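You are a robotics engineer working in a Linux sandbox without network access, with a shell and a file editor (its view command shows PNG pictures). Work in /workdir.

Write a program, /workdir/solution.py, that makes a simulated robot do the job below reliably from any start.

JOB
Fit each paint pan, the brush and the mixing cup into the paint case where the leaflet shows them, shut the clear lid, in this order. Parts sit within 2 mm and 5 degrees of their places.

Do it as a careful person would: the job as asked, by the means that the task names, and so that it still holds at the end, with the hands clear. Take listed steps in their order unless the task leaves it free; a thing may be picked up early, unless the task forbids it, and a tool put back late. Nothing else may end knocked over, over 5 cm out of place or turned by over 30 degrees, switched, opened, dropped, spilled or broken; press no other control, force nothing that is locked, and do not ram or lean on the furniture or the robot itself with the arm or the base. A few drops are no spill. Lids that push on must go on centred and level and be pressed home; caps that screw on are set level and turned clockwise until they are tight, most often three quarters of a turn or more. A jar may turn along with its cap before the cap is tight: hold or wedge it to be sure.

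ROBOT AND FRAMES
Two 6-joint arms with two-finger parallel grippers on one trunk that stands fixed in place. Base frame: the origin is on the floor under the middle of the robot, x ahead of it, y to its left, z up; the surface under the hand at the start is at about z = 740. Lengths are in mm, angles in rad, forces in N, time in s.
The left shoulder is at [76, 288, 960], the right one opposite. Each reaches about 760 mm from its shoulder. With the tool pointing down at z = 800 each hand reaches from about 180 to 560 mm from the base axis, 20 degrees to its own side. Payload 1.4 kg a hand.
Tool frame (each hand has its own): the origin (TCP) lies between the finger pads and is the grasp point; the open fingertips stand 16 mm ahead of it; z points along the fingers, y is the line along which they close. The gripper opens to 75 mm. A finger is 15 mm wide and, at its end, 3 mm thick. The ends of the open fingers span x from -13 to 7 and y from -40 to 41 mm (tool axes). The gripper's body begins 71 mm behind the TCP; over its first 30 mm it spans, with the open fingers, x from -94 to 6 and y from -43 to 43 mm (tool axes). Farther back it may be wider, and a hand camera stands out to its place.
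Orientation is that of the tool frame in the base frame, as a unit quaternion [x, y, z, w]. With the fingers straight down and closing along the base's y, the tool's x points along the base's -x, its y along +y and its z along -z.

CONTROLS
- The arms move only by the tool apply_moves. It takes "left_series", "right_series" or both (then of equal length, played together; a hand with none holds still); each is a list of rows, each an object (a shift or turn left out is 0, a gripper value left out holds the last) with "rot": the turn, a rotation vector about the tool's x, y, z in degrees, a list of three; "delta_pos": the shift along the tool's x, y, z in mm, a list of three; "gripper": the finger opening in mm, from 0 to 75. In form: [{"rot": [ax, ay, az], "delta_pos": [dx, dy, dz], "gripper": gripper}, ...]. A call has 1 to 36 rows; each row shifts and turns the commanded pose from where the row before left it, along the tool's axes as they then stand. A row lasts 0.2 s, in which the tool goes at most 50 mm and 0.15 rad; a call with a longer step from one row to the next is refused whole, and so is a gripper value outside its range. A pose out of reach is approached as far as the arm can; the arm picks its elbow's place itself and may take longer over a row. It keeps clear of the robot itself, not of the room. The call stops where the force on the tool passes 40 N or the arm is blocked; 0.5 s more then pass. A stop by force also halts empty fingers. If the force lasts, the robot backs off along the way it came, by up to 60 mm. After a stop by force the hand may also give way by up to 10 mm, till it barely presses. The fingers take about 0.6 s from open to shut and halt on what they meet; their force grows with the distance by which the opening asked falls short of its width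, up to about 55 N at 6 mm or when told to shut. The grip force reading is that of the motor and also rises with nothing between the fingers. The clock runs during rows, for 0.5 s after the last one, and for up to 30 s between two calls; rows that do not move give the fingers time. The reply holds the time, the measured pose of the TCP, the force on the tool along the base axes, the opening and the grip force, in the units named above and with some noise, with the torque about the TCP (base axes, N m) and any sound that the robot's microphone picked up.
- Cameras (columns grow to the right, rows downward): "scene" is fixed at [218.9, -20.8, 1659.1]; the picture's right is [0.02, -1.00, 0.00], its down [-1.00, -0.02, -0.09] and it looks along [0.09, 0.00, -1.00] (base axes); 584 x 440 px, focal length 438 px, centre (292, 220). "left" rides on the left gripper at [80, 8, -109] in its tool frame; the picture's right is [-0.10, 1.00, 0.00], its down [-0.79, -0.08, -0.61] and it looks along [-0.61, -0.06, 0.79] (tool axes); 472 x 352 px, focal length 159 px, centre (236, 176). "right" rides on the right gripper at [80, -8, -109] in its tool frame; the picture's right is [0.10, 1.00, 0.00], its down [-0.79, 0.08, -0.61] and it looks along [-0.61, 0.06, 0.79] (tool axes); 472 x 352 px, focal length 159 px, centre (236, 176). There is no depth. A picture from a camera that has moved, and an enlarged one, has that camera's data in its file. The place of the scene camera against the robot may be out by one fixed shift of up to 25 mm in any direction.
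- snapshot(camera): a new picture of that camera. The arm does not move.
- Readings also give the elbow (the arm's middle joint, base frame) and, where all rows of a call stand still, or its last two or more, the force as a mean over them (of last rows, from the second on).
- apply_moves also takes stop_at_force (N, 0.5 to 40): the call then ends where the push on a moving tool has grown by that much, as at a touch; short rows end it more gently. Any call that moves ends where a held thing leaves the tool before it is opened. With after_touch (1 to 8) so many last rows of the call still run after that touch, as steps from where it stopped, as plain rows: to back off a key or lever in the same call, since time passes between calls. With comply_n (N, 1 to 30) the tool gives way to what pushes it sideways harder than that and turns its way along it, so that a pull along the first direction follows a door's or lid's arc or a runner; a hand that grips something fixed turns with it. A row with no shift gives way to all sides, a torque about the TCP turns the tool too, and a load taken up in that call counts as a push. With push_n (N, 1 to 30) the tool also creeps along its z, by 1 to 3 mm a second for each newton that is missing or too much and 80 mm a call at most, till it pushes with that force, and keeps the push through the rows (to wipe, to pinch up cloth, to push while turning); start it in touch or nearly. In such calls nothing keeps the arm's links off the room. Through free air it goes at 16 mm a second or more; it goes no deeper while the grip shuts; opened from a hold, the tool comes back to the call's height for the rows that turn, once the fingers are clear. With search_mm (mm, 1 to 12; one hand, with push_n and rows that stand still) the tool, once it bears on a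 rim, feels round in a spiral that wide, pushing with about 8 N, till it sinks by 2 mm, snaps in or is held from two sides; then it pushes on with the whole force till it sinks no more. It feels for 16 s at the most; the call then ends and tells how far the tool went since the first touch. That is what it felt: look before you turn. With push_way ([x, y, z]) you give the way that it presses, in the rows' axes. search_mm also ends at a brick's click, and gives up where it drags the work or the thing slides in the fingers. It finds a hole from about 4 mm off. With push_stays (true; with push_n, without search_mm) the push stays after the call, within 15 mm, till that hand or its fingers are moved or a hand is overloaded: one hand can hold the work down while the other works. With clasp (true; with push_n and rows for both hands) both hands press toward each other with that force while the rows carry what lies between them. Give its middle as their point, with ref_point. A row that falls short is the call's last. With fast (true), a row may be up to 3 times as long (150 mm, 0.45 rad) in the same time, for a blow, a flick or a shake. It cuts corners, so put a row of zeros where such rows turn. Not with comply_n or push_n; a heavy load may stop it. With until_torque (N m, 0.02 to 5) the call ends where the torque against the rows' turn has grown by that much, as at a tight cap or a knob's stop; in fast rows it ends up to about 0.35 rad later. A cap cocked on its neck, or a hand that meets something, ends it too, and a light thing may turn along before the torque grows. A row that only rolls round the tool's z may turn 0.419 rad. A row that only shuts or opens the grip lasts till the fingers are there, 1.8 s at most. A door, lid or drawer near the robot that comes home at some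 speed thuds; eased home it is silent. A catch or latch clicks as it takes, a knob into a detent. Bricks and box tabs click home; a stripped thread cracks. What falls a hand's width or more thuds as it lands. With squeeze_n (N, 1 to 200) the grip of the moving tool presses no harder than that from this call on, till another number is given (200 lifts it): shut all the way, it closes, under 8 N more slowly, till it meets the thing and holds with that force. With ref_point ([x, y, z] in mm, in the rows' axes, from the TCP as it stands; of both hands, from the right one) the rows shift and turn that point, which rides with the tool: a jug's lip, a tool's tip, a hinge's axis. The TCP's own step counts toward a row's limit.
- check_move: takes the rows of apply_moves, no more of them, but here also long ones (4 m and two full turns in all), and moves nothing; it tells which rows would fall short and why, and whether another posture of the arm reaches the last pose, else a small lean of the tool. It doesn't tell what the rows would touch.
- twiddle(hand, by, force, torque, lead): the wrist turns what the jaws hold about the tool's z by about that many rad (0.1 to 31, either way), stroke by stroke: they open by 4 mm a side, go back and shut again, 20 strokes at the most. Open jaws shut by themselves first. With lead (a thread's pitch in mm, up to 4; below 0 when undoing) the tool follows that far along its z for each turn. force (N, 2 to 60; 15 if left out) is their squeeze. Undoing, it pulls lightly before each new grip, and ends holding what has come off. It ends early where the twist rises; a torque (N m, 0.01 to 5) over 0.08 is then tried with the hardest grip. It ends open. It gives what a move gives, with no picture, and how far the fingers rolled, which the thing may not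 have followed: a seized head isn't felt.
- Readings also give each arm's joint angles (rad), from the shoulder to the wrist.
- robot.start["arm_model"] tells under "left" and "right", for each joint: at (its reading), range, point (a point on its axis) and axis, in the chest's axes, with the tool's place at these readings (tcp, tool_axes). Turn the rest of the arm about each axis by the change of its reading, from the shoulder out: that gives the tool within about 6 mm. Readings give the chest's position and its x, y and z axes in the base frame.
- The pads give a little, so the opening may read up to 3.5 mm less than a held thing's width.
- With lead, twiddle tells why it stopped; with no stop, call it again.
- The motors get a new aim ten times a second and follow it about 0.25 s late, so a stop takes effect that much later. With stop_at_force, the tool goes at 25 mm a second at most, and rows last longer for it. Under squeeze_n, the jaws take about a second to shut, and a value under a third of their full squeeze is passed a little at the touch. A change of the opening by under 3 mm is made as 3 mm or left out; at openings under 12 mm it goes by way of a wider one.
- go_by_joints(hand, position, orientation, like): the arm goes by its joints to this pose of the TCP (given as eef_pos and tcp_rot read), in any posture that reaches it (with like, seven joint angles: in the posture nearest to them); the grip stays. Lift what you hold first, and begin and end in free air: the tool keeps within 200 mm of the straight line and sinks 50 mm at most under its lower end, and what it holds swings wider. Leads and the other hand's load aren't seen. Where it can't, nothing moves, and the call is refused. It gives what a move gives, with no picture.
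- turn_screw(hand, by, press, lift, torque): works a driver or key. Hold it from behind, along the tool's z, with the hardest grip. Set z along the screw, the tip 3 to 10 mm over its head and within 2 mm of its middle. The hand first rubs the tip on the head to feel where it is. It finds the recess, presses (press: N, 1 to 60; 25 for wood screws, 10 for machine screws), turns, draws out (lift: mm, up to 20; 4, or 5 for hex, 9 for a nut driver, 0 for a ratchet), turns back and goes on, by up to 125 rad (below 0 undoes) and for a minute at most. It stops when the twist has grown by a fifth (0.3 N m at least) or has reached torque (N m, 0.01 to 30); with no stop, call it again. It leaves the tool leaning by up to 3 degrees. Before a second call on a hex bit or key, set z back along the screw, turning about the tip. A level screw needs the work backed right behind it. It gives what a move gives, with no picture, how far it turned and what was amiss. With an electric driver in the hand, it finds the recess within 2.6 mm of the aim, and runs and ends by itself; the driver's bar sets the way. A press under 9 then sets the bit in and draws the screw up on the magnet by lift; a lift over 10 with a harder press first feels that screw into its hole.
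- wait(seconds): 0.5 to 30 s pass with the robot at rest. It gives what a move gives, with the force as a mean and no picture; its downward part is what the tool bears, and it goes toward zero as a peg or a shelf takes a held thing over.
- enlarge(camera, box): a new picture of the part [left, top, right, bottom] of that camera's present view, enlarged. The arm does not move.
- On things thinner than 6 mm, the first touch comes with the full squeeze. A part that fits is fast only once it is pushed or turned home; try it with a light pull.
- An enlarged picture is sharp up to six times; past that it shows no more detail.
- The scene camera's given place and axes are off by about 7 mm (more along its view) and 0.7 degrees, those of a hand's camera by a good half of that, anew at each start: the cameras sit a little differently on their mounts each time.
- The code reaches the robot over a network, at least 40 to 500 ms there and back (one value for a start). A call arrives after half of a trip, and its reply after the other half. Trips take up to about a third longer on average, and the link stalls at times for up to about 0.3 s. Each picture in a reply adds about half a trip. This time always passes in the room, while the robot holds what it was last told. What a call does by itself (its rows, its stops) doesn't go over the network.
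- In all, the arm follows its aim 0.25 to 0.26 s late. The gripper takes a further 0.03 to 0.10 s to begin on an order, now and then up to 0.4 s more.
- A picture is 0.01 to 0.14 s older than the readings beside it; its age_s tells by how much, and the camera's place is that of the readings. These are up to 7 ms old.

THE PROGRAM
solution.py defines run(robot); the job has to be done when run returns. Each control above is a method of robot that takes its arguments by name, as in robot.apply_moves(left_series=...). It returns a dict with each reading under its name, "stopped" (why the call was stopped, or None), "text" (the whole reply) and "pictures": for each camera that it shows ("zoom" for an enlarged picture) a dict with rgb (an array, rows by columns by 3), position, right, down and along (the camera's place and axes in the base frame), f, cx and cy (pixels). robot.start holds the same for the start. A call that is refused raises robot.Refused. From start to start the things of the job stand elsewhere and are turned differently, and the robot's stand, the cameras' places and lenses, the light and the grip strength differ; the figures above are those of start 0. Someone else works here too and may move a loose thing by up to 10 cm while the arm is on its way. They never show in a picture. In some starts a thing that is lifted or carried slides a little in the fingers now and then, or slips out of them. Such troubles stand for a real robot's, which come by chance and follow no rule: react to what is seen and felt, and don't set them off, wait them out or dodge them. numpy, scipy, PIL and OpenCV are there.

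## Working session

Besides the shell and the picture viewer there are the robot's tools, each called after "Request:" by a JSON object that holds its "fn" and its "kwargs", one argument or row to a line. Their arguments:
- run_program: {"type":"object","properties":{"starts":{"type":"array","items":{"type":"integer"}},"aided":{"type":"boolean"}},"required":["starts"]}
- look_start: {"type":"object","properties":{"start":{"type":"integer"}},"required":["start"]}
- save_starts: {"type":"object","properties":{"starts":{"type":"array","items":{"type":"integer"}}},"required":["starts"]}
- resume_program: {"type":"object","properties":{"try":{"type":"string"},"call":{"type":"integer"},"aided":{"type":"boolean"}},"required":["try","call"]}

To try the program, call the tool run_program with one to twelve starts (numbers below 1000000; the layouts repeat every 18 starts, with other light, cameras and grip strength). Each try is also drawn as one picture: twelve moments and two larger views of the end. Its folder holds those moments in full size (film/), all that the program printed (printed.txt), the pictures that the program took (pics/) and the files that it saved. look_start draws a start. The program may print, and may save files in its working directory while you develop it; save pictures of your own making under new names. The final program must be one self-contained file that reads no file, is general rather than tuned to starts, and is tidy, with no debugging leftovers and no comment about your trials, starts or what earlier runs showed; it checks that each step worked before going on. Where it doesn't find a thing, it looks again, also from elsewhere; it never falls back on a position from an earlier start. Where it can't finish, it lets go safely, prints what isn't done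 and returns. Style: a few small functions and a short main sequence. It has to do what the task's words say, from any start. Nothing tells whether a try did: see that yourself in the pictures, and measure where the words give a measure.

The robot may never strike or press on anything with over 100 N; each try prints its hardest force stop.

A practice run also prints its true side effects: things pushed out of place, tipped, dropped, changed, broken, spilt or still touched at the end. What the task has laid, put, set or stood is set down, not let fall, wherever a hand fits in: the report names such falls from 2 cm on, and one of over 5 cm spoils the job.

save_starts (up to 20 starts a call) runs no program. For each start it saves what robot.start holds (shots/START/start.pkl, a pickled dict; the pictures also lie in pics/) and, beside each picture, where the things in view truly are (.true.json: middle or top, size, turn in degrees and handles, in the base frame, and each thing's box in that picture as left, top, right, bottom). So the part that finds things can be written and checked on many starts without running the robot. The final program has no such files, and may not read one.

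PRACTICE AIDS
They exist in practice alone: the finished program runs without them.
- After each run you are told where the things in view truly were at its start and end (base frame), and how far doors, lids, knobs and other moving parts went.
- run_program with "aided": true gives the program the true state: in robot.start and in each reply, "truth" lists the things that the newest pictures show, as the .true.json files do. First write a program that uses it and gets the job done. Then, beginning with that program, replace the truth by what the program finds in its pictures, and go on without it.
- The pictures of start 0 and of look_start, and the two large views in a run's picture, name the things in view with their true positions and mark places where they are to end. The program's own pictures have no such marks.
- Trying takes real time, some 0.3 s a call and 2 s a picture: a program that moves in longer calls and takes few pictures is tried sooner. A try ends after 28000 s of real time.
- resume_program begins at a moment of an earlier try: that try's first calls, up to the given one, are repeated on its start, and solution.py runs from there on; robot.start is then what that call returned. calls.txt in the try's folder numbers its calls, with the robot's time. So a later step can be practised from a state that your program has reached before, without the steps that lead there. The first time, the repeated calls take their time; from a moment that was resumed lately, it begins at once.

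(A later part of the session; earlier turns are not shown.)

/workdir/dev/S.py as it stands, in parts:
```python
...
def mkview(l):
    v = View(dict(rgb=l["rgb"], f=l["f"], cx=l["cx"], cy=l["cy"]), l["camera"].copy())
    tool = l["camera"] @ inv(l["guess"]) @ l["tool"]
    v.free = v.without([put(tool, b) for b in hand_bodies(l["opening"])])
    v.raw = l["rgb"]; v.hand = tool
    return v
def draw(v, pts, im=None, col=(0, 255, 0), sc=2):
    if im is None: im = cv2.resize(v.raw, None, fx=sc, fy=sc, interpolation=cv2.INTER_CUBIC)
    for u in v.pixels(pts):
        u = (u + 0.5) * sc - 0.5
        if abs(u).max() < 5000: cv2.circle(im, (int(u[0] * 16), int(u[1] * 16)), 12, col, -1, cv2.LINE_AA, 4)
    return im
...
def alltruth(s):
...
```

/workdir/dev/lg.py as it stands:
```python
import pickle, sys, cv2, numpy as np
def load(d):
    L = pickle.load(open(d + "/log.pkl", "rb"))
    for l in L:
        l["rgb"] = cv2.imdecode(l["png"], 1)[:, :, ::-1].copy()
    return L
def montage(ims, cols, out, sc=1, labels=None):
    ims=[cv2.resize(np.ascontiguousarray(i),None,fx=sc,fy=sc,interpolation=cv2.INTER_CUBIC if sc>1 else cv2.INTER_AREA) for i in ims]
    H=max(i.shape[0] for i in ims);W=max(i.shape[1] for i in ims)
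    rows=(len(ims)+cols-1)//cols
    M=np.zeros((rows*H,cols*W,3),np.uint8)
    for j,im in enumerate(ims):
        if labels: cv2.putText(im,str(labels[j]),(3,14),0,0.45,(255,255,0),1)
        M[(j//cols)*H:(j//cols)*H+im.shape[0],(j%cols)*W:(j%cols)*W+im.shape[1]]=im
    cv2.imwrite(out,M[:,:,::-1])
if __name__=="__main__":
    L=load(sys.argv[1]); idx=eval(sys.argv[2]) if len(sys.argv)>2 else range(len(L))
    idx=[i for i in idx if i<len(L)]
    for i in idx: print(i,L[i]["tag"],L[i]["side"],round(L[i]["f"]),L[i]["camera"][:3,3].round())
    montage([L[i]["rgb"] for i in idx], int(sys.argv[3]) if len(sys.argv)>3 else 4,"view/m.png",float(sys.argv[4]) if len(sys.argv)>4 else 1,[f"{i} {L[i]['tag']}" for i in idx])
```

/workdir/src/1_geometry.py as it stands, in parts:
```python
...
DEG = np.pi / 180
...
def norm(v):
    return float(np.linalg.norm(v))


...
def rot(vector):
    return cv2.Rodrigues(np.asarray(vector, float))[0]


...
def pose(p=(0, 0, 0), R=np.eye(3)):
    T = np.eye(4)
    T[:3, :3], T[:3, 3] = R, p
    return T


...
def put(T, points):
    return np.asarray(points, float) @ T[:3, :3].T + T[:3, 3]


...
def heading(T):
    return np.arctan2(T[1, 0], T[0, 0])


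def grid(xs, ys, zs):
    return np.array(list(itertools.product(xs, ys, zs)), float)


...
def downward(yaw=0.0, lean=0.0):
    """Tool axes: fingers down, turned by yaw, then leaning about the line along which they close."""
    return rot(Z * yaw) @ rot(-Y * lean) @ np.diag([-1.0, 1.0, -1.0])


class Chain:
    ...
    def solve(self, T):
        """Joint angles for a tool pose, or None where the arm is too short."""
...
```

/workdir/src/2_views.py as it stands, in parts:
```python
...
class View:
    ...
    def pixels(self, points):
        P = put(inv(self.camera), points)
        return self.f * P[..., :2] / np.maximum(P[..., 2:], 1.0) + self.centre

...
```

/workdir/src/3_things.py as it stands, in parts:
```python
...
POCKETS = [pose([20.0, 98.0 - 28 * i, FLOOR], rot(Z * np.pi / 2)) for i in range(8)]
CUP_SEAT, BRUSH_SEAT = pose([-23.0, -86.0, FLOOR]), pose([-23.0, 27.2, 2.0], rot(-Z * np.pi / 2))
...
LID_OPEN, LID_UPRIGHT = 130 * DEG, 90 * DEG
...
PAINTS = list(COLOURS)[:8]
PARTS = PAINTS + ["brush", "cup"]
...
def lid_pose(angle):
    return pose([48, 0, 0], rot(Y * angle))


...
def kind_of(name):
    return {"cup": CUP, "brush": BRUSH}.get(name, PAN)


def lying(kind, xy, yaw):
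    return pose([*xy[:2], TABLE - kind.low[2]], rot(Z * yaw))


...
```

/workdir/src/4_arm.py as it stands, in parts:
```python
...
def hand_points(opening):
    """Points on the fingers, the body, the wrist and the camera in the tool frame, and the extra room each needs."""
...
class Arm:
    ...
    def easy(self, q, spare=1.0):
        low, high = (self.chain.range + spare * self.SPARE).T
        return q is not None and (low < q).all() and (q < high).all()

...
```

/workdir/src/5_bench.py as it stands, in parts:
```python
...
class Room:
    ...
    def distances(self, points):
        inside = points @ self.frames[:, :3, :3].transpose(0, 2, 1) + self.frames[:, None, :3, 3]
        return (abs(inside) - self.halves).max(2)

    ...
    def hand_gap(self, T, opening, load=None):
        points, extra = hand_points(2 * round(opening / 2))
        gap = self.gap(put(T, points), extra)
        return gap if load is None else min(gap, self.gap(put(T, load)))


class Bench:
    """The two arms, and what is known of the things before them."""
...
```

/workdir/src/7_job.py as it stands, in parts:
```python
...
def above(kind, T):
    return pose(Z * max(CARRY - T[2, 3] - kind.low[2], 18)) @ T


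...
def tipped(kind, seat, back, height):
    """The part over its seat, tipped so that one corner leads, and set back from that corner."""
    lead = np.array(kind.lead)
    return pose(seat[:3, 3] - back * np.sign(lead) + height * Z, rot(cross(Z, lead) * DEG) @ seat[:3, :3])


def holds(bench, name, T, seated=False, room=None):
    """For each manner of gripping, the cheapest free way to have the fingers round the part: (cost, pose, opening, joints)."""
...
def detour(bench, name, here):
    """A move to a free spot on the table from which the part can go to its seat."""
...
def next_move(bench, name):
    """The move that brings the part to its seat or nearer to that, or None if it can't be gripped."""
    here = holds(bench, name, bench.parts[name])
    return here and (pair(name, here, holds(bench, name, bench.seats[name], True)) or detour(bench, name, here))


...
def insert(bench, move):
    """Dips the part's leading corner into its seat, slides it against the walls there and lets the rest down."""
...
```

```bash
cd /workdir && cat >> dev/S.py <<'EOF'
class Rb:
    class Refused(Exception): pass
LEAF = {3: (141, 90, 0), 5: (170, 0, 0), 7: (150, 92, 0), 13: (172, 0, 0), 16: (167, -22, 0), 17: (110, 92, -4)}
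def fakebench(s):
    rb = Rb(); rb.start = pickle.load(open(f"/workdir/shots/{s}/start.pkl", "rb"))
    o, P = alltruth(s)
    g = globals(); fo = g["find_origin"]; g["find_origin"] = lambda r: o
    b = Bench(rb); g["find_origin"] = fo
    b.leaflet = P["leaflet"] @ pose(R=rot(Z * np.pi / 2)) @ pose([-99.5, 0, 0]) if "leaflet" in P else pose([*LEAF[s][:2], -16], rot(Z * LEAF[s][2] * DEG))
    b.parts = {n: lying(kind_of(n), P[n][:3, 3], heading(P[n])) for n in PARTS if n in P}
    b.seats = {**dict(zip(PAINTS, POCKETS)), "brush": BRUSH_SEAT, "cup": CUP_SEAT}
    return b
def show(b, m):
    G = m.source @ m.grip; H = m.target @ m.grip
    lean = np.arccos(np.clip(-G[2, 2], -1, 1)) / DEG
    room = b.room([m.name])
    direct = norm(m.target[:3, 3] - b.seats[m.name][:3, 3]) < 1
    return f"{m.name}:{m.arm.side[0]} w{m.width} o{m.opening} l{lean:.0f} g{room.hand_gap(G, m.opening):.0f}" + ("" if direct else f" STAGE{m.target[:2, 3].round()}")
EOF
cat > dev/t_plan.py <<'EOF'
exec(open("/workdir/dev/S.py").read())
import time
for s in eval(sys.argv[1]):
    b = fakebench(s); out = []; t = time.time()
    for n in PARTS:
        if n not in b.parts: out.append(n + ":unknown"); continue
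        for _ in range(3):
            try:
                m = next_move(b, n)
                if not m:
                    b.lid = LID_UPRIGHT; here = holds(b, n, b.parts[n])
                    out.append(f"{n}:LID" if here else f"{n}:BLOCKED{b.parts[n][:2,3].round()}")
                    m = here and detour(b, n, here)
            except Trouble as e:
                out.append(f"FAIL {e}"); m = None
            if m: out.append(show(b, m))
            b.lid = LID_OPEN
            b.parts[n] = m.target if m else b.seats[n]
            if norm(b.parts[n][:3, 3] - b.seats[n][:3, 3]) < 1: break
    print(s, f"{time.time() - t:.0f}s", " | ".join(out), flush=True)
EOF
(timeout 560 python dev/t_plan.py "range(0,18,2)" > /tmp/a.txt 2>&1 &  timeout 560 python dev/t_plan.py "range(1,18,2)" > /tmp/b.txt 2>&1; wait; cat /tmp/a.txt /tmp/b.txt | sort -n)
```

```text
0 5s red:BLOCKED[ 95. -63.] | orange:BLOCKED[122.  52.] | yellow:r w36 o52 l12 g8 | green:l w36 o52 l0 g9 | blue:l w36 o52 l0 g9 | purple:r w36 o52 l0 g9 | brown:r w36 o48 l0 g8 | black:r w36 o52 l0 g9 | brush:r w12 o28 l12 g5 | cup:r w32 o48 l0 g6
1 11s red:r w36 o52 l12 g8 | orange:l w36 o52 l0 g9 | yellow:BLOCKED[-202.  -85.] | green:l w36 o48 l34 g5 STAGE[-120.  120.] | green:r w36 o52 l12 g8 | blue:r w36 o48 l0 g7 | purple:r w36 o52 l0 g9 | brown:l w36 o52 l12 g8 | black:r w36 o52 l12 g7 | brush:r w12 o28 l0 g3 | cup:r w32 o48 l0 g6
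2 9s red:l w36 o52 l24 g6 | orange:l w36 o52 l0 g9 | yellow:r w36 o52 l34 g5 | green:l w36 o52 l0 g9 | blue:l w36 o52 l0 g9 | purple:r w36 o52 l12 g8 | brown:r w24 o40 l34 g5 STAGE[-120. -120.] | brown:l w36 o52 l0 g9 | black:l w36 o52 l0 g9 | brush:l w12 o28 l0 g3 | cup:r w32 o48 l0 g6
3 6s red:BLOCKED[ 211. -218.] | orange:l w36 o48 l12 g6 | yellow:l w36 o52 l0 g9 | green:l w36 o52 l0 g9 | blue:l w36 o52 l0 g9 | purple:r w36 o52 l24 g6 | brown:l w36 o52 l0 g9 | black:l w36 o52 l0 g9 | brush:r w12 o28 l0 g6 STAGE[ -90. -150.] | brush:l w12 o28 l0 g3 | cup:r w32 o48 l0 g9
4 8s red:r w36 o52 l34 g5 | orange:l w36 o52 l0 g9 | yellow:r w36 o52 l24 g6 | green:l w36 o48 l0 g5 | blue:l w36 o52 l12 g8 | purple:r w36 o52 l12 g8 | brown:l w24 o40 l0 g6 STAGE[-90.  60.] | brown:r w36 o52 l12 g8 | black:l w24 o40 l0 g6 STAGE[-90.  60.] | black:r w36 o52 l12 g8 | brush:r w12 o28 l0 g3 | cup:r w32 o48 l0 g6
5 6s red:r w36 o52 l0 g6 STAGE[-120. -120.] | red:l w24 o40 l12 g8 | orange:l w36 o52 l0 g9 | yellow:r w36 o52 l24 g6 | green:BLOCKED[101.  20.] | blue:l w36 o52 l12 g8 | purple:BLOCKED[129. -80.] | brown:r w36 o52 l12 g8 | black:r w36 o52 l24 g6 | brush:l w12 o28 l0 g6 STAGE[-90. 150.] | brush:l w12 o28 l0 g3 | cup:r w32 o48 l0 g6
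6 7s red:l w24 o40 l12 g8 | orange:l w36 o52 l0 g9 | yellow:r w36 o48 l34 g5 STAGE[-90.  60.] | yellow:l w36 o52 l0 g9 | green:l w36 o52 l0 g9 | blue:l w36 o52 l0 g9 | purple:r w24 o40 l0 g6 STAGE[ -60. -180.] | purple:l w36 o52 l24 g6 | brown:l w36 o52 l12 g8 | black:l w24 o40 l12 g5 STAGE[-90.  60.] | black:r w36 o52 l34 g5 | brush:l w12 o28 l24 g3 | cup:r w32 o48 l12 g8
7 4s red:l w24 o40 l0 g9 | orange:l w36 o52 l0 g9 | yellow:l w36 o52 l0 g6 | green:l w36 o52 l0 g9 | blue:l w36 o48 l12 g5 | purple:r w36 o52 l24 g6 | brown:l w36 o52 l0 g9 | black:l w36 o52 l0 g9 | brush:l w12 o28 l0 g3 | cup:BLOCKED[ 207. -230.]
8 9s red:r w36 o52 l34 g5 | orange:l w36 o52 l0 g9 | yellow:r w36 o52 l24 g6 | green:l w36 o52 l24 g5 | blue:l w36 o52 l0 g9 | purple:l w24 o40 l0 g6 STAGE[-90.  60.] | purple:l w36 o52 l0 g9 | brown:l w36 o52 l34 g5 STAGE[-90.  60.] | brown:l w36 o52 l0 g9 | black:l w36 o52 l0 g9 | brush:l w12 o28 l0 g3 | cup:r w32 o48 l0 g6
9 8s red:l w36 o52 l0 g9 | orange:l w36 o52 l0 g9 | yellow:r w36 o52 l0 g6 STAGE[-120. -120.] | yellow:l w36 o52 l0 g9 | green:l w24 o40 l24 g6 STAGE[-60. 180.] | green:l w36 o52 l0 g9 | blue:l w36 o52 l0 g9 | purple:r w36 o52 l12 g8 | brown:l w36 o52 l12 g8 | black:r w36 o52 l12 g8 | brush:l w12 o28 l0 g3 | cup:r w32 o44 l0 g5
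10 4s red:l w36 o52 l0 g8 | orange:l w36 o52 l0 g9 | yellow:l w36 o52 l0 g9 | green:l w36 o52 l0 g9 | blue:l w36 o52 l0 g9 | purple:r w36 o52 l12 g8 | brown:r w36 o48 l12 g7 | black:l w36 o52 l12 g8 | brush:l w12 o28 l0 g3 | cup:r w32 o48 l12 g8
11 8s red:r w36 o52 l12 g8 | orange:l w36 o52 l0 g9 | yellow:r w36 o52 l0 g3 | green:l w36 o52 l24 g6 | blue:r w36 o52 l12 g8 | purple:LID | purple:r w36 o52 l12 g5 STAGE[-90.  60.] | purple:r w36 o52 l0 g9 | brown:l w36 o52 l12 g8 | black:l w24 o40 l0 g6 STAGE[-90.  60.] | black:r w36 o52 l0 g9 | brush:r w12 o28 l0 g3 | cup:r w32 o48 l0 g6
12 8s red:r w36 o52 l34 g5 STAGE[-120. -120.] | red:l w36 o52 l0 g9 | orange:l w36 o52 l0 g9 | yellow:r w24 o40 l0 g6 STAGE[-120. -120.] | yellow:l w36 o52 l0 g9 | green:l w36 o52 l0 g9 | blue:l w36 o52 l0 g9 | purple:l w36 o52 l0 g9 | brown:l w36 o48 l0 g4 | black:l w36 o52 l0 g9 | brush:l w12 o28 l0 g3 | cup:r w32 o48 l0 g9
13 9s red:l w24 o40 l0 g9 | orange:LID | orange:l w36 o44 l12 g5 STAGE[-90.  60.] | orange:l w36 o52 l0 g9 | yellow:r w36 o52 l12 g8 | green:l w36 o52 l0 g9 | blue:l w36 o52 l0 g9 | purple:r w36 o52 l0 g9 | brown:l w36 o52 l12 g8 | black:l w24 o40 l0 g6 STAGE[-90.  60.] | black:r w36 o52 l12 g8 | brush:l w12 o28 l24 g3 STAGE[-120.  120.] | brush:l w12 o28 l0 g3 | cup:r w32 o48 l0 g6
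14 6s red:l w36 o52 l0 g9 | orange:l w36 o52 l0 g9 | yellow:r w36 o52 l34 g5 | green:l w36 o48 l0 g5 | blue:l w36 o52 l24 g6 | purple:l w36 o52 l0 g9 | brown:l w36 o52 l12 g8 | black:l w36 o52 l0 g9 | brush:r w12 o28 l12 g5 | cup:r w32 o48 l0 g6
15 7s red:r w36 o52 l0 g6 STAGE[-180.   30.] | red:l w36 o52 l0 g9 | orange:l w36 o52 l0 g9 | yellow:l w36 o52 l24 g6 | green:l w36 o52 l0 g9 | blue:l w36 o52 l0 g9 | purple:r w36 o52 l24 g6 | brown:l w36 o52 l0 g9 | black:l w36 o48 l12 g5 | brush:l w12 o28 l24 g3 | cup:l w32 o48 l0 g6
16 8s red:r w36 o52 l34 g5 | orange:l w36 o52 l0 g9 | yellow:l w36 o52 l0 g9 | green:l w36 o52 l0 g9 | blue:l w36 o52 l12 g8 | purple:r w36 o52 l12 g8 | brown:l w24 o40 l0 g6 STAGE[-90.  60.] | brown:r w36 o52 l12 g8 | black:l w24 o40 l0 g6 STAGE[-90.  60.] | black:r w36 o52 l12 g8 | brush:r w12 o28 l0 g6 STAGE[-120. -120.] | brush:r w12 o28 l0 g3 | cup:r w32 o48 l0 g6
17 49s red:r w36 o52 l34 g5 STAGE[-120. -150.] | red:l w24 o40 l12 g8 | orange:l w36 o52 l0 g9 | yellow:r w24 o40 l0 g6 STAGE[-120. -120.] | yellow:l w36 o52 l12 g8 | green:l w36 o52 l24 g6 | blue:l w36 o52 l12 g8 | purple:l w36 o52 l12 g8 | FAIL no free spot for the brown part | FAIL no free spot for the black part | brush:l w12 o28 l12 g5 | cup:BLOCKED[ 153. -347.]
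```

```bash
cd /workdir && cat > dev/t_block.py <<'EOF'
exec(open("/workdir/dev/S.py").read())
def names(b, without):
    return ["table","base"]+["wall"]*6+["cleat"]*4+["rest"]*3+[n for n in b.parts if n not in without]+["lid","tab","leaflet"]
for s, n, lid in ((0,"red",90),(0,"orange",90),(5,"green",90),(5,"purple",90),(1,"yellow",130),(3,"red",130),(7,"cup",130),(17,"cup",130),(17,"@brown",130),(17,"@black",130)):
    b = fakebench(s); b.lid = lid * DEG
    seat = n[0] == "@"; n = n.strip("@"); kind = kind_of(n); T = b.seats[n] if seat else b.parts[n]
    if seat: b.parts = {}
    room = b.room([n]); nm = names(b, [n]); out = []
    for (turn, width), lean, k in itertools.product(kind.grips, (0,-12,12,-24,24,-30,30,-36,36,-42,42,-48), range(kind.turns)):
        P = T @ pose(R=rot(Z * 2 * np.pi * k / kind.turns)); low = tipped(kind, P, 0, 4) if seat else P
        grip = kind.grip(turn, lean, 0)
        path = [low @ grip, pose(15 * Z) @ low @ grip, above(kind, low) @ grip]
        pts, extra = hand_points(width + 8)
        D = np.array([(room.distances(put(G, pts)) - extra).min(1) for G in path])
        i = np.unravel_index(D.argmin(), D.shape)
        for arm in b.arms:
            qs = [arm.chain.solve(pose(arm.origin) @ G) for G in path[::2]]
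            if any(q is None for q in qs): continue
            M = np.array([np.minimum(q - arm.chain.range[:, 0], arm.chain.range[:, 1] - q) for q in qs]).min(0)
            out.append((min(D.min() / 3, (M / abs(arm.SPARE[:,0])).min()), f"{arm.side[0]} w{width} k{k} lean {lean} gap {D.min():.1f} {nm[i[1]]}@{i[0]} margins {M.round(2)}"))
    print(s, n, T[:2, 3], round(heading(T) / DEG), "origin", b.origin, "leaf", b.leaflet[:2, 3])
    for o in sorted(out, reverse=True)[:5]: print("    ", o[1])
print(b.arms[0].chain.range)
EOF
python dev/t_block.py
```

```text
0 red [ 95. -63.] -46 origin [415.   0. 756.] leaf [169.5   0. ]
     r w36 k0 lean 0 gap -8.7 lid@0 margins [2.62 0.78 0.55 0.23 1.54 0.85]
     r w36 k0 lean 12 gap -9.4 lid@1 margins [2.54 0.91 0.81 0.41 1.34 0.79]
     r w24 k0 lean 36 gap -9.9 lid@0 margins [2.58 1.27 1.32 1.42 1.35 1.79]
     r w36 k1 lean 24 gap -10.1 lid@0 margins [ 2.6   0.67  0.25 -0.07  1.14  0.11]
     r w24 k0 lean 12 gap -10.1 lid@0 margins [2.53 0.95 0.9  0.59 1.48 1.79]
0 orange [122.  52.] -134 origin [415.   0. 756.] leaf [169.5   0. ]
     l w24 k0 lean 12 gap -7.2 lid@0 margins [2.54 0.74 0.39 0.34 1.48 1.78]
     l w24 k0 lean 30 gap -9.2 lid@0 margins [2.57 1.12 1.33 1.13 1.38 1.78]
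     l w36 k0 lean 0 gap -10.3 lid@0 margins [2.46 0.74 0.44 0.17 1.54 0.28]
     r w36 k1 lean 36 gap -10.9 lid@0 margins [2.41 0.99 1.12 1.18 1.43 1.91]
     l w36 k1 lean 36 gap -10.9 lid@0 margins [2.41 0.84 0.74 0.45 0.92 0.68]
5 green [101.  20.] 171 origin [465.   0. 756.] leaf [170.   0.]
     r w36 k0 lean -42 gap -10.1 table@0 margins [ 2.25  0.93  1.3   1.29  0.97 -0.3 ]
     r w36 k0 lean -12 gap -10.4 lid@0 margins [ 2.36  0.69  0.39  0.32  1.38 -0.27]
     r w24 k1 lean 42 gap -10.6 lid@0 margins [2.58 0.83 0.8  0.87 0.95 1.23]
     l w36 k1 lean 30 gap -10.7 lid@0 margins [2.48 0.95 0.97 0.95 1.35 1.72]
     r w36 k0 lean -36 gap -10.8 lid@1 margins [ 2.27  0.93  1.22  1.12  1.05 -0.28]
5 purple [129. -80.] -57 origin [465.   0. 756.] leaf [170.   0.]
     r w24 k0 lean 24 gap -4.6 lid@0 margins [2.64 0.84 0.7  0.72 1.46 1.88]
     r w24 k0 lean 42 gap -9.3 lid@0 margins [2.66 1.1  1.42 1.45 1.39 1.9 ]
     r w24 k0 lean 36 gap -11.5 lid@0 margins [2.66 1.05 1.25 1.23 1.41 1.89]
     l w36 k0 lean 42 gap -11.6 lid@0 margins [2.46 0.69 0.55 0.98 1.25 1.73]
     r w24 k0 lean 30 gap -12.0 lid@0 margins [2.65 0.97 1.02 1.   1.43 1.88]
1 yellow [-202.  -85.] 44 origin [415. -50. 756.] leaf [165.52  93.74]
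     r w24 k1 lean -30 gap 2.5 table@0 margins [2.73 1.48 0.69 0.93 1.08 1.03]
     r w24 k0 lean 42 gap -2.6 base@0 margins [2.58 1.63 0.64 0.8  0.85 0.06]
     r w36 k0 lean -30 gap -2.7 rest@0 margins [2.22 1.2  1.28 0.41 1.52 2.03]
     l w36 k0 lean -30 gap -2.7 rest@0 margins [2.07 1.15 1.43 0.92 1.02 0.32]
     l w36 k1 lean 42 gap -4.3 base@0 margins [1.98 1.22 1.42 0.97 0.83 0.81]
3 red [ 211. -218.] -171 origin [465. 100. 756.] leaf [141.  90.]
     r w36 k1 lean 36 gap 2.2 table@0 margins [2.72 0.69 0.48 0.86 1.45 1.94]
     r w36 k1 lean 42 gap 1.7 table@0 margins [2.71 0.84 0.89 1.2  1.44 1.95]
     r w36 k0 lean -24 gap 3.2 table@0 margins [ 2.7   0.86  0.95  0.92  1.47 -0.94]
     r w36 k0 lean -30 gap 2.5 table@0 margins [ 2.7   0.93  1.16  1.16  1.45 -0.94]
     r w36 k0 lean -36 gap 1.9 table@0 margins [ 2.7   0.95  1.31  1.39  1.44 -0.95]
7 cup [ 207. -230.] -179 origin [465. 100. 756.] leaf [150.  92.]
     r w32 k7 lean 36 gap 2.2 table@0 margins [2.78 0.74 0.58 0.89 1.36 1.81]
     r w32 k6 lean 36 gap 2.2 table@0 margins [2.72 0.74 0.59 0.9  1.37 1.83]
     r w32 k7 lean 42 gap 1.7 table@0 margins [2.79 0.86 0.92 1.19 1.33 1.82]
     r w32 k6 lean 42 gap 1.7 table@0 margins [2.71 0.87 0.93 1.2  1.34 1.84]
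     r w32 k2 lean -30 gap 2.5 table@0 margins [ 2.69  0.64  0.52  0.63  1.11 -0.19]
17 cup [ 153. -347.] 65 origin [565. 100. 756.] leaf [110.  92.]
     r w32 k10 lean 42 gap 1.7 table@0 margins [2.66 0.73 0.66 1.09 1.53 2.05]
     r w32 k5 lean -30 gap 2.5 table@0 margins [ 2.54  0.7   0.67  0.82  1.23 -0.5 ]
     r w32 k3 lean -30 gap 2.5 table@0 margins [ 2.78  0.71  0.69  0.84  1.24 -0.52]
     r w32 k5 lean -36 gap 1.9 table@0 margins [ 2.53  0.77  0.89  1.07  1.17 -0.52]
     r w32 k3 lean -36 gap -5.0 red@0 margins [ 2.79  0.77  0.91  1.08  1.17 -0.53]
17 brown [ 20. -70.] 90 origin [565. 100. 756.] leaf [110.  92.]
     l w36 k0 lean -12 gap -0.5 wall@0 margins [2.7  0.71 0.48 0.41 1.26 0.15]
     l w24 k1 lean 24 gap -1.6 wall@0 margins [2.54 0.91 0.85 0.88 1.4  1.59]
     r w36 k1 lean -36 gap -1.8 wall@0 margins [2.65 0.59 0.35 0.49 1.08 0.08]
     l w36 k1 lean 30 gap -2.1 wall@0 margins [2.65 0.75 0.51 0.55 0.98 0.93]
     l w24 k1 lean 30 gap -2.2 wall@0 margins [2.52 1.01 1.09 1.11 1.34 1.59]
17 black [ 20. -98.] 90 origin [565. 100. 756.] leaf [110.  92.]
     r w36 k1 lean -30 gap -1.2 wall@0 margins [2.67 0.64 0.38 0.43 1.17 0.12]
     l w24 k1 lean 24 gap -1.6 wall@0 margins [2.49 0.82 0.65 0.77 1.38 1.55]
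     r w36 k1 lean -36 gap -1.8 wall@0 margins [2.69 0.69 0.58 0.58 1.06 0.13]
     r w24 k1 lean 30 gap -2.2 wall@0 margins [2.41 0.73 0.48 0.68 1.13 1.57]
     l w24 k1 lean 30 gap -2.2 wall@0 margins [2.47 0.94 0.95 1.03 1.32 1.55]
[[-2.58  3.02]
 [-1.54  2.06]
 [ 0.03  3.05]
 [-1.54  1.54]
 [ 0.03  3.11]
 [-2.06  2.06]]
```

```bash
cd /workdir && cat > dev/t_block2.py <<'EOF'
exec(open("/workdir/dev/S.py").read())
def names(b, without):
    return ["table","base"]+["wall"]*6+["cleat"]*4+["rest"]*3+[n for n in b.parts if n not in without]+["lid","tab","leaflet"]
for s, n in ((0,"red"),(0,"orange"),(5,"green"),(5,"purple"),(11,"purple"),(13,"orange")):
  for lid in (130, 90, 80):
    b = fakebench(s); b.lid = lid * DEG
    kind = kind_of(n); T = b.parts[n]
    room = b.room([n]); nm = names(b, [n]); out = []
    for (turn, width), skew, lean, sway, k in itertools.product(kind.grips, (0,-11,11,-22,22), (0,-12,12,-24,24,-36,36), (0,-10,10), range(kind.turns)):
        P = T @ pose(R=rot(Z * 2 * np.pi * k / kind.turns))
        grip = pose([0,0,6+7*abs(np.sin(lean*DEG))+abs(sway)*0.2], rot(Z*(turn+skew)*DEG) @ rot(X*sway*DEG) @ downward(0, lean*DEG)) @ pose(-16*Z)
        path = [P @ grip, pose(15 * Z) @ P @ grip, above(kind, P) @ grip]
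        pts, extra = hand_points(2*round((width + 8 + abs(skew)*0.35)/2))
        D = np.array([(room.distances(put(G, pts)) - extra).min(1) for G in path])[:, 1:]
        i = np.unravel_index(D.argmin(), D.shape)
        if D.min() < -6: continue
        for arm in b.arms:
            if all(arm.easy(arm.chain.solve(pose(arm.origin) @ G)) for G in path[::2]):
                out.append((D.min(), skew, sway, f"{arm.side[0]} w{width} k{k} skew {skew} sway {sway} lean {lean} gap {D.min():.1f} {nm[i[1]+1]}@{i[0]}"))
    print(s, n, T[:2, 3], round(heading(T) / DEG), "lid", lid)
    for f in (lambda o: o[1]==0 and o[2]==0, lambda o: o[2]==0, lambda o: o[1]==0, lambda o: True):
        print("      ", max(filter(f,out), default=[None]*4)[3])
EOF
python dev/t_block2.py
```

```text
0 red [ 95. -63.] -46 lid 130
       None
       None
       None
       None
0 red [ 95. -63.] -46 lid 90
       None
       None
       None
       r w24 k0 skew -22 sway 10 lean 12 gap -3.5 lid@0
0 red [ 95. -63.] -46 lid 80
       r w36 k0 skew 0 sway 0 lean 0 gap 0.6 tab@0
       r w24 k0 skew -22 sway 0 lean 12 gap 0.8 lid@0
       r w24 k0 skew 0 sway 10 lean 12 gap 1.5 lid@0
       r w24 k0 skew -22 sway 10 lean 12 gap 9.3 lid@0
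0 orange [122.  52.] -134 lid 130
       None
       None
       None
       None
0 orange [122.  52.] -134 lid 90
       None
       None
       l w24 k0 skew 0 sway -10 lean 24 gap -0.4 lid@0
       l w24 k0 skew -22 sway -10 lean 24 gap 10.1 lid@0
0 orange [122.  52.] -134 lid 80
       l w24 k0 skew 0 sway 0 lean 24 gap -4.5 lid@0
       l w24 k0 skew -22 sway 0 lean 24 gap 9.5 lid@0
       l w24 k0 skew 0 sway -10 lean 36 gap 0.1 lid@0
       l w24 k0 skew -22 sway -10 lean 24 gap 18.6 leaflet@0
5 green [101.  20.] 171 lid 130
       None
       None
       None
       None
5 green [101.  20.] 171 lid 90
       None
       None
       None
       None
5 green [101.  20.] 171 lid 80
       None
       r w24 k0 skew 11 sway 0 lean -36 gap -2.9 lid@0
       l w24 k1 skew 0 sway -10 lean -36 gap -2.4 lid@0
       r w36 k1 skew 11 sway 10 lean 24 gap -1.2 lid@0
5 purple [129. -80.] -57 lid 130
       None
       None
       None
       None
5 purple [129. -80.] -57 lid 90
       r w24 k0 skew 0 sway 0 lean 24 gap -4.6 lid@0
       r w24 k0 skew -22 sway 0 lean 24 gap 3.0 lid@0
       r w24 k0 skew 0 sway 0 lean 24 gap -4.6 lid@0
       r w24 k0 skew -11 sway 10 lean 24 gap 4.3 lid@0
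5 purple [129. -80.] -57 lid 80
       r w24 k0 skew 0 sway 0 lean 24 gap -2.1 lid@0
       r w24 k0 skew 11 sway 0 lean 24 gap 10.7 lid@0
       r w24 k0 skew 0 sway 10 lean 36 gap 2.7 lid@0
       r w24 k0 skew 22 sway 10 lean 36 gap 13.1 lid@0
11 purple [ 104. -122.] -8 lid 130
       None
       r w24 k1 skew 22 sway 0 lean -36 gap -0.3 lid@2
       None
       r w24 k1 skew 22 sway 10 lean -36 gap -0.2 lid@2
11 purple [ 104. -122.] -8 lid 90
       r w24 k1 skew 0 sway 0 lean -24 gap 8.0 lid@0
       r w24 k1 skew 22 sway 0 lean -12 gap 10.0 lid@0
       r w24 k1 skew 0 sway -10 lean -24 gap 11.6 red@0
       r w24 k1 skew 11 sway -10 lean -24 gap 11.9 red@0
11 purple [ 104. -122.] -8 lid 80
       r w36 k0 skew 0 sway 0 lean 12 gap 10.3 lid@0
       r w36 k0 skew 11 sway 0 lean 12 gap 14.1 lid@1
       r w24 k0 skew 0 sway 10 lean 36 gap 19.7 lid@0
       r w24 k0 skew 0 sway 10 lean 36 gap 19.7 lid@0
13 orange [127. 111.] -50 lid 130
       None
       None
       None
       l w24 k0 skew 11 sway -10 lean 0 gap -5.5 lid@0
13 orange [127. 111.] -50 lid 90
       l w36 k0 skew 0 sway 0 lean 12 gap 5.4 leaflet@0
       l w36 k0 skew -22 sway 0 lean 36 gap 5.8 lid@0
       l w36 k0 skew 0 sway 0 lean 12 gap 5.4 leaflet@0
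       l w36 k0 skew -22 sway -10 lean 36 gap 13.8 lid@0
13 orange [127. 111.] -50 lid 80
       l w36 k0 skew 0 sway 0 lean 24 gap 7.3 lid@0
       l w36 k0 skew -22 sway 0 lean 12 gap 13.3 leaflet@0
       l w36 k0 skew 0 sway -10 lean 36 gap 11.8 lid@0
       l w36 k0 skew -22 sway -10 lean 36 gap 14.5 leaflet@0
```

```bash
cd /workdir && for r in 009 010 011 012; do echo $r; ls runs/${r}_start0 | tr '\n' ' '; ls runs/${r}_start0/pics | wc -l; done; cat dev/e6.py; tail -30 runs/012_start0/printed.txt | cut -c1-200
```

```text
009
calls.txt film film.png log.pkl pics printed.txt solution.py 62
010
calls.txt film film.png pics printed.txt solution.py 34
011
calls.txt film film.png pics printed.txt solution.py 36
012
calls.txt film film.png log.pkl pics printed.txt solution.py 40
def lidnow(A):
    return truth(A.reply, "clear lid")[0]["now"] if truth(A.reply, "clear lid") else None
def run(robot):
    L, R = setup(robot)
    park(R)
    prepare(L)
    for p, yaw, lean in (((60, 170, 90), -1.57, 0.5), ((40, 30, 130), -1.57, 0.2), ((10, 40, 100), -0.3, 0.4)):
        q = L.joints(pose(p, downward(yaw, lean)))
        if q is None: print("no", p); continue
        L.travel([(q, 20)], .5); TAG[0] = "wide"
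        L.calibrate(L.picture()); TAG[0] = "lid"
        L.picture((80, 110, 40), 70); L.picture((105, 0, 75), 45)
    L.grip(0)
    Rt = downward(-0.9, 0.5)
    def at(x, z): 
        q = L.joints(pose((x, 70, z), Rt) @ pose([0, 0, -16]))
        if q is None: print("unreach", x, z)
        return q
    L.travel([(at(20, 130), 20), (at(110, 120), 20), (at(146, 50), 10)])
    path = [(132, 50), (120, 56), (105, 66), (90, 73), (75, 78), (60, 80)]
    for x, z in path:
        L.travel([(at(x, z), 4)]); L.note(robot.wait(seconds=0.5))
        print((x, z), put(L.tool(), [0, 0, 16]), lidnow(L), L.reply["left_mean force"])
    L.travel([(at(80, 80), 6)]); L.note(robot.wait(seconds=3))
    print("let go", lidnow(L))
    for x, z in [(60, 80), (48, 80), (35, 79), (22, 75)]:
        L.travel([(at(x, z), 4)]); L.note(robot.wait(seconds=0.5))
        print((x, z), put(L.tool(), [0, 0, 16]), lidnow(L), L.reply["left_mean force"])
    L.travel([(at(40, 90), 6)]); L.note(robot.wait(seconds=3))
    print("let go", lidnow(L))
    for a in (70, 60, 50, 40, 30, 20, 14, 10, 6, 2, -4, -12, -20, -35, -50):
        if a in (50, 30, 20, 10):
            L.travel([(at(x + 6, z + 15), 6)]); L.note(robot.wait(seconds=2)); print("let go", lidnow(L))
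        x, z = 48 - 80 * np.cos(max(a, 0) * DEG), 80 * np.sin(a * DEG)
        L.travel([(at(x, z), 4)]); t = L.reply["text"]; L.note(robot.wait(seconds=0.5))
        print(a, (x, z), put(L.tool(), [0, 0, 16]), lidnow(L), L.reply["left_mean force"], [s for s in t.split("\n") if "ound" in s or "lick" in s])
    L.travel([(at(-32, 60), 10)]); L.grip(75); TAG[0] = "shut"
    L.calibrate(L.picture()); L.picture((-46, 0, 0), 45); L.picture((0, 110, 0), 70)
    print(lidnow(L), L.reply["text"])
    dump()
-4 (np.float64(-32.0), np.float64(-5.580517899530024)) [-30.4   71.54  13.72] -0.0 [-3.59, 4.94, 19.84] []
-12 (np.float64(-32.0), np.float64(-16.63293526542075)) [-30.55  71.01  13.65] -0.0 [-6.79, 6.47, 28.22] []
-20 (np.float64(-32.0), np.float64(-27.361611466053496)) [-31.87  72.03   9.53] -0.0 [-8.78, 8.96, 35.75] []
STOP None
-35 (np.float64(-32.0), np.float64(-45.886114908083684)) [-26.05  69.51  14.78] -0.0 [-0.01, 0.18, 0.44] []
STOP None
-50 (np.float64(-32.0), np.float64(-61.28355544951824)) [-25.97  69.37  14.68] -0.0 [-0.85, 0.51, 2.51] []
-0.0 t: 156.8
left_eef_pos: [385.1, 80.6, 827.3]
left_tcp_rot: [0.429, 0.875, -0.109, 0.194]
left_wrist_force: [2.3, -0.5, -3.2]
left_mean force: [0.3, 0.4, -3.2]
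left_torque: [-0.05, 0.07, 0.0]
left_opening: 74.5
left_grip_force: 0.0
left_joint angles: [0.555, 0.401, 0.0, 1.995, 0.33, 1.396, -0.319]
left_elbow: [164.9, 234.9, 1203.0]
right_eef_pos: [300.7, -400.1, 981.0]
right_tcp_rot: [0.003, 1.0, -0.002, 0.002]
right_wrist_force: [-0.2, -0.4, 0.2]
right_mean force: [0.31, -0.13, 0.07]
right_torque: [0.02, -0.01, 0.02]
right_opening: 75.0
right_grip_force: 0.0
right_joint angles: [-0.339, 0.108, 0.0, 1.707, 1.321, 1.573, -0.332]
right_elbow: [105.9, -315.9, 1222.1]
left joints allow a turn about the tool's z of: [1.745, -2.443]
chest position: [0.1, 0.0, 960.1]
chest axes: [[1.0, 0.0, 0.0], [0.0, 1.0, 0.0], [0.0, 0.0, 1.0]]
stops so far: 2, the hardest at 48 N
```

```bash
cd /workdir && python - <<'EOF'
import pickle,cv2,numpy as np,glob,sys
sys.path.insert(0,"dev")
from lg import montage
L=pickle.load(open("runs/012_start0/log.pkl","rb"))
print([ (i,l.get("tag")) for i,l in enumerate(L)], L[0].keys())
ims=[cv2.imdecode(l["png"],1)[:,:,::-1] for l in L if l.get("tag") in ("lid","shut")]
montage(ims,3,"view/m.png",1.2)
EOF
```

```text
[(0, ''), (1, ''), (2, ''), (3, ''), (4, ''), (5, 'wide'), (6, 'lid'), (7, 'lid'), (8, 'wide'), (9, 'lid'), (10, 'lid'), (11, 'wide'), (12, 'lid'), (13, 'lid'), (14, 'shut'), (15, 'shut'), (16, 'shut')] dict_keys(['tag', 'side', 'q', 'tool', 'guess', 'opening', 't', 'truth', 'mount', 'fix', 'png', 'f', 'cx', 'cy', 'camera', 'extra'])
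```

View /workdir/view/m.png

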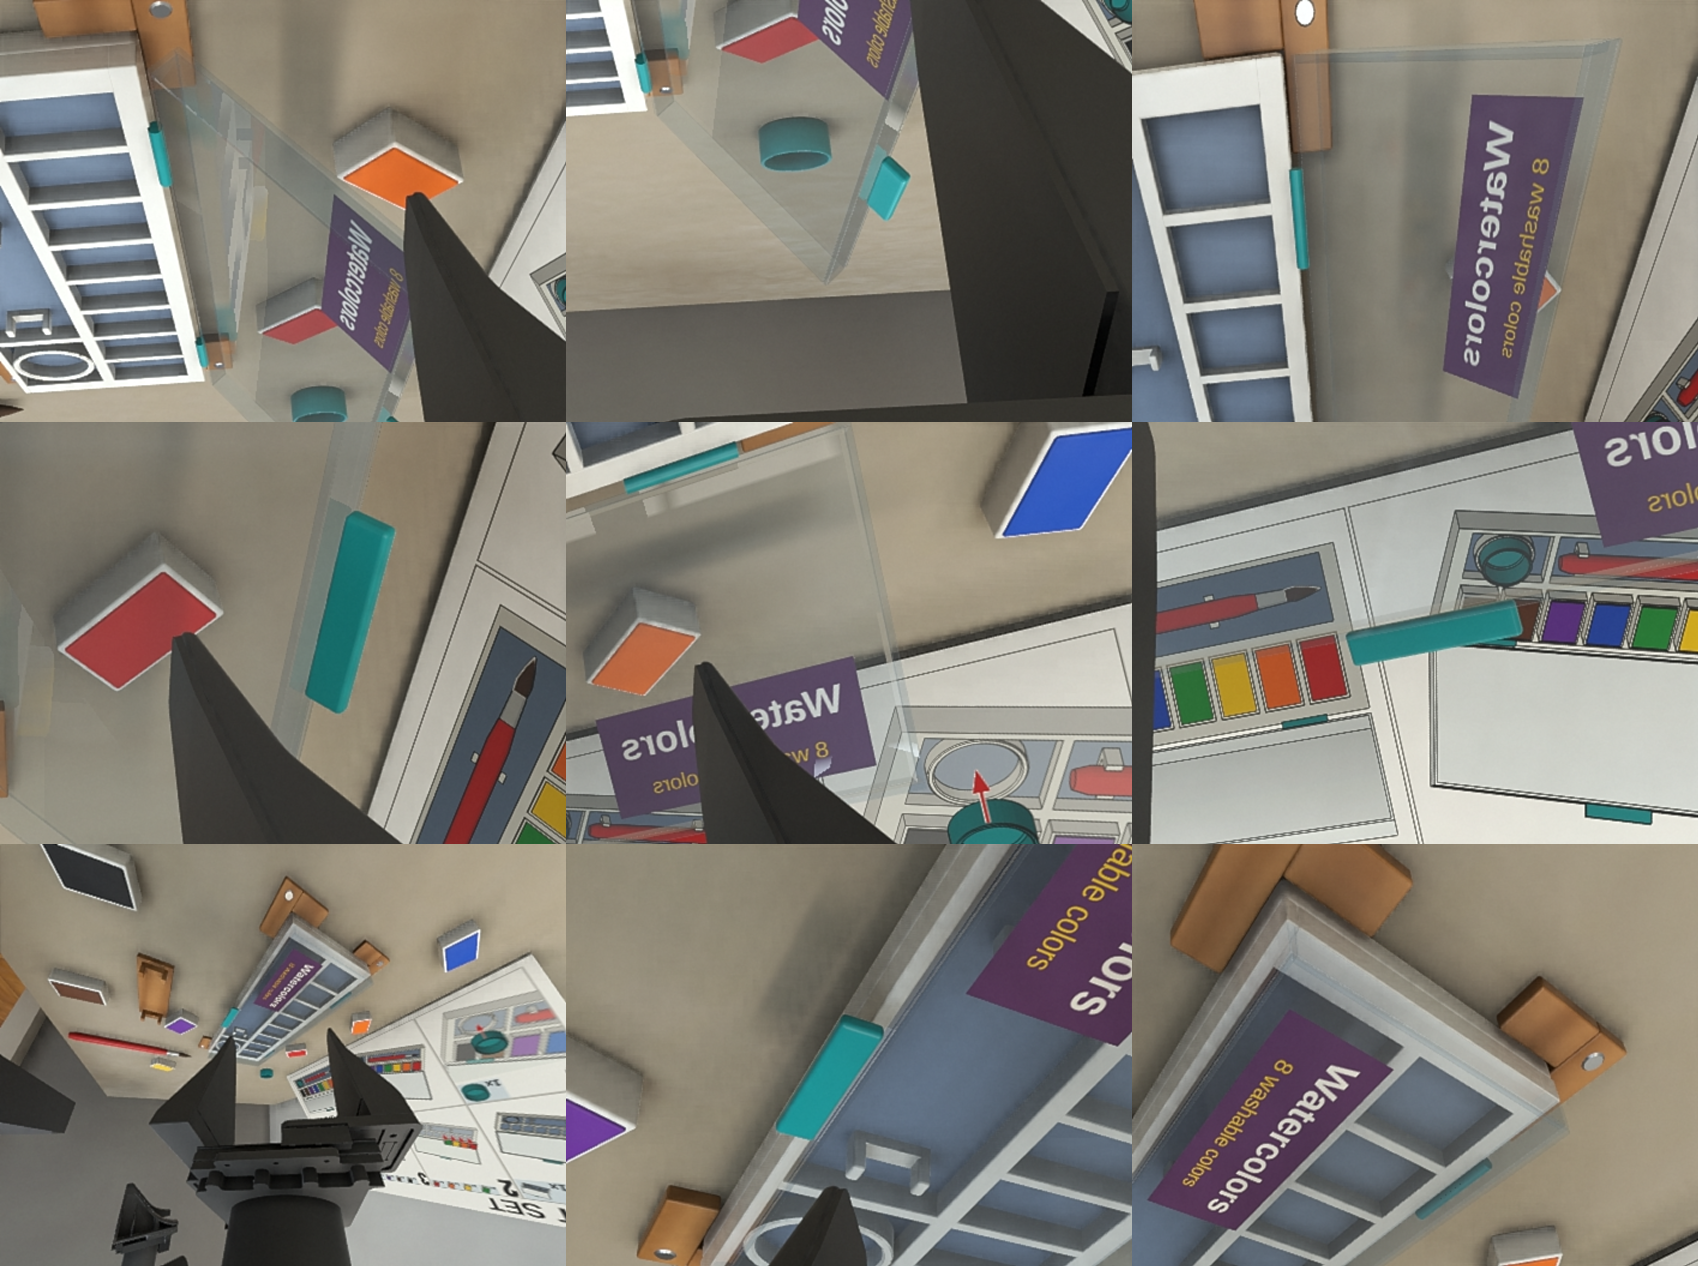

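```bash
cd /workdir && cat > dev/t_tab.py <<'EOF'
exec(open("/workdir/dev/S.py").read())
from scipy.optimize import minimize
L=load("runs/012_start0")
data=[]
for i,a in ((7,130),(10,130),(13,130),(15,0)):
    v=mkview(L[i]); m=(v.tone["teal"]>60).astype("u1")
    n,lab=cv2.connectedComponents(m); u=v.pixels(put(lid_pose(a*DEG),[[-98,0,8]]))[0]
    ys,xs=np.nonzero(m); k=np.argmin((xs-u[0])**2+(ys-u[1])**2); m=(lab==lab[ys[k],xs[k]]).astype("u1")
    data.append((v,a,m))
def cost(p,show=False):
    c=0;ims=[]
    for v,a,m in data:
        P=put(lid_pose((a+(p[5] if a else 0))*DEG),grid(p[:2],[-p[4],p[4]],p[2:4]))
        im=np.zeros((m.shape[0]*2,m.shape[1]*2),"u1"); cv2.fillConvexPoly(im,cv2.convexHull((((v.pixels(P)+.5)*2-.5)*16).astype("i4")),255,cv2.LINE_AA,4)
        im=cv2.resize(im,m.shape[::-1],interpolation=cv2.INTER_AREA)/255
        c+=abs(im-m).sum()/m.sum(); ims.append(draw(v,P,sc=1))
    if show: montage(ims,4,"view/m.png")
    return c
for z in (2,6,10):
    r=minimize(cost,[-102,-94,z,z+3,20,0],method="Nelder-Mead",options=dict(initial_simplex=np.array([-102,-94,z,z+3,20,0])+np.r_[np.zeros((1,6)),2*np.eye(6)],maxfev=900)); print(r.x,r.fun)
EOF
python dev/t_tab.py
```

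```text
[-101.55  -94.8     7.1     9.15   19.05   -0.75] 0.6744831282362471
[-101.65  -94.65    8.91    7.49   19.9    -0.83] 0.6815403840714839
[-101.47  -94.48    8.81    6.92   19.56   -0.68] 0.6752510258659371
```

```bash
cd /workdir && head -42 runs/012_start0/printed.txt | cut -c1-150 | sed 's/np.float64//g'
```

```text
fingers True [  80.27    7.47 -110.1 ] [  82.57   10.48 -114.06]
left cal True [ 7.67 -7.01 11.72 -0.88 -3.36  0.79]
left cal True [-0.62 -1.97 -2.39 -0.78 -0.72 -0.06]
left cal True [-1.73 -1.34  0.51 -0.03 -0.45 -0.77]
(132, 50) [131.57  72.59  46.05] 130.0 [11.82, -3.51, -1.1]
(120, 56) [121.79  71.5   54.39] 123.2 [10.06, -2.62, -0.83]
(105, 66) [107.94  71.69  64.13] 113.0 [10.89, -2.92, -0.62]
(90, 73) [91.95 71.67 71.51] 102.3 [10.02, -2.62, -0.33]
(75, 78) [76.19 71.23 75.59] 92.6 [9.26, -2.86, -0.74]
(60, 80) [60.71 70.6  77.62] 83.2 [8.81, -3.17, -0.4]
let go 83.2
(60, 80) [62.31 73.03 78.61] 83.2 [8.65, -2.58, -0.59]
(48, 80) [48.75 71.29 78.35] 76.0 [7.91, -2.72, -0.5]
(35, 79) [35.74 70.56 77.64] 2.5 [7.81, -2.59, -0.89]
(22, 75) [22.73 71.7  74.35] 2.5 [7.97, -2.76, -0.74]
let go 2.5
70 ((20.638388533946493), (75.17540966287267)) [22.18 73.04 73.87] 2.5 [7.94, -2.8, -0.72] []
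60 ((7.999999999999993), (69.28203230275508)) [ 8.34 71.49 68.97] 2.5 [7.09, -2.51, -1.21] []
let go 2.5
50 ((-3.4230087749231473), (61.28355544951824)) [-1.52 72.9  60.76] 2.5 [6.63, -2.15, -1.26] []
40 ((-13.28355544951824), (51.42300877492314)) [-11.99  71.9   51.3 ] 2.5 [6.67, -2.41, -1.58] []
let go 2.5
30 ((-21.2820323027551), (39.99999999999999)) [-20.4   73.82  38.32] 2.5 [1.01, 0.53, 2.79] []
let go 2.5
20 ((-27.17540966287268), (27.361611466053496)) [-28.32  72.25  24.56] 2.5 [1.64, 0.14, 2.36] []
14 ((-29.623658102079716), (19.353751647973418)) [-31.22  73.13  17.37] 2.0 [2.1, 0.37, 3.89] []
let go 2.5
10 ((-30.784620240976636), (13.891854213354426)) [-30.65  72.17  16.49] 1.6 [0.12, 0.64, 6.72] []
6 ((-31.561751629461867), (8.362277061412279)) [-30.34  71.61  14.12] -0.0 [0.9, 2.09, 10.05] ['heard: click']
2 ((-31.951266161527656), (2.7919597362000776)) [-30.26  71.8   13.94] -0.0 [-0.52, 2.31, 15.38] []
-4 ((-32.0), (-5.580517899530024)) [-30.4   71.54  13.72] -0.0 [-3.59, 4.94, 19.84] []
-12 ((-32.0), (-16.63293526542075)) [-30.55  71.01  13.65] -0.0 [-6.79, 6.47, 28.22] []
-20 ((-32.0), (-27.361611466053496)) [-31.87  72.03   9.53] -0.0 [-8.78, 8.96, 35.75] []
STOP None
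-35 ((-32.0), (-45.886114908083684)) [-26.05  69.51  14.78] -0.0 [-0.01, 0.18, 0.44] []
STOP None
-50 ((-32.0), (-61.28355544951824)) [-25.97  69.37  14.68] -0.0 [-0.85, 0.51, 2.51] []
-0.0 t: 156.8
left_eef_pos: [385.1, 80.6, 827.3]
left_tcp_rot: [0.429, 0.875, -0.109, 0.194]
left_wrist_force: [2.3, -0.5, -3.2]
left_mean force: [0.3, 0.4, -3.2]
```

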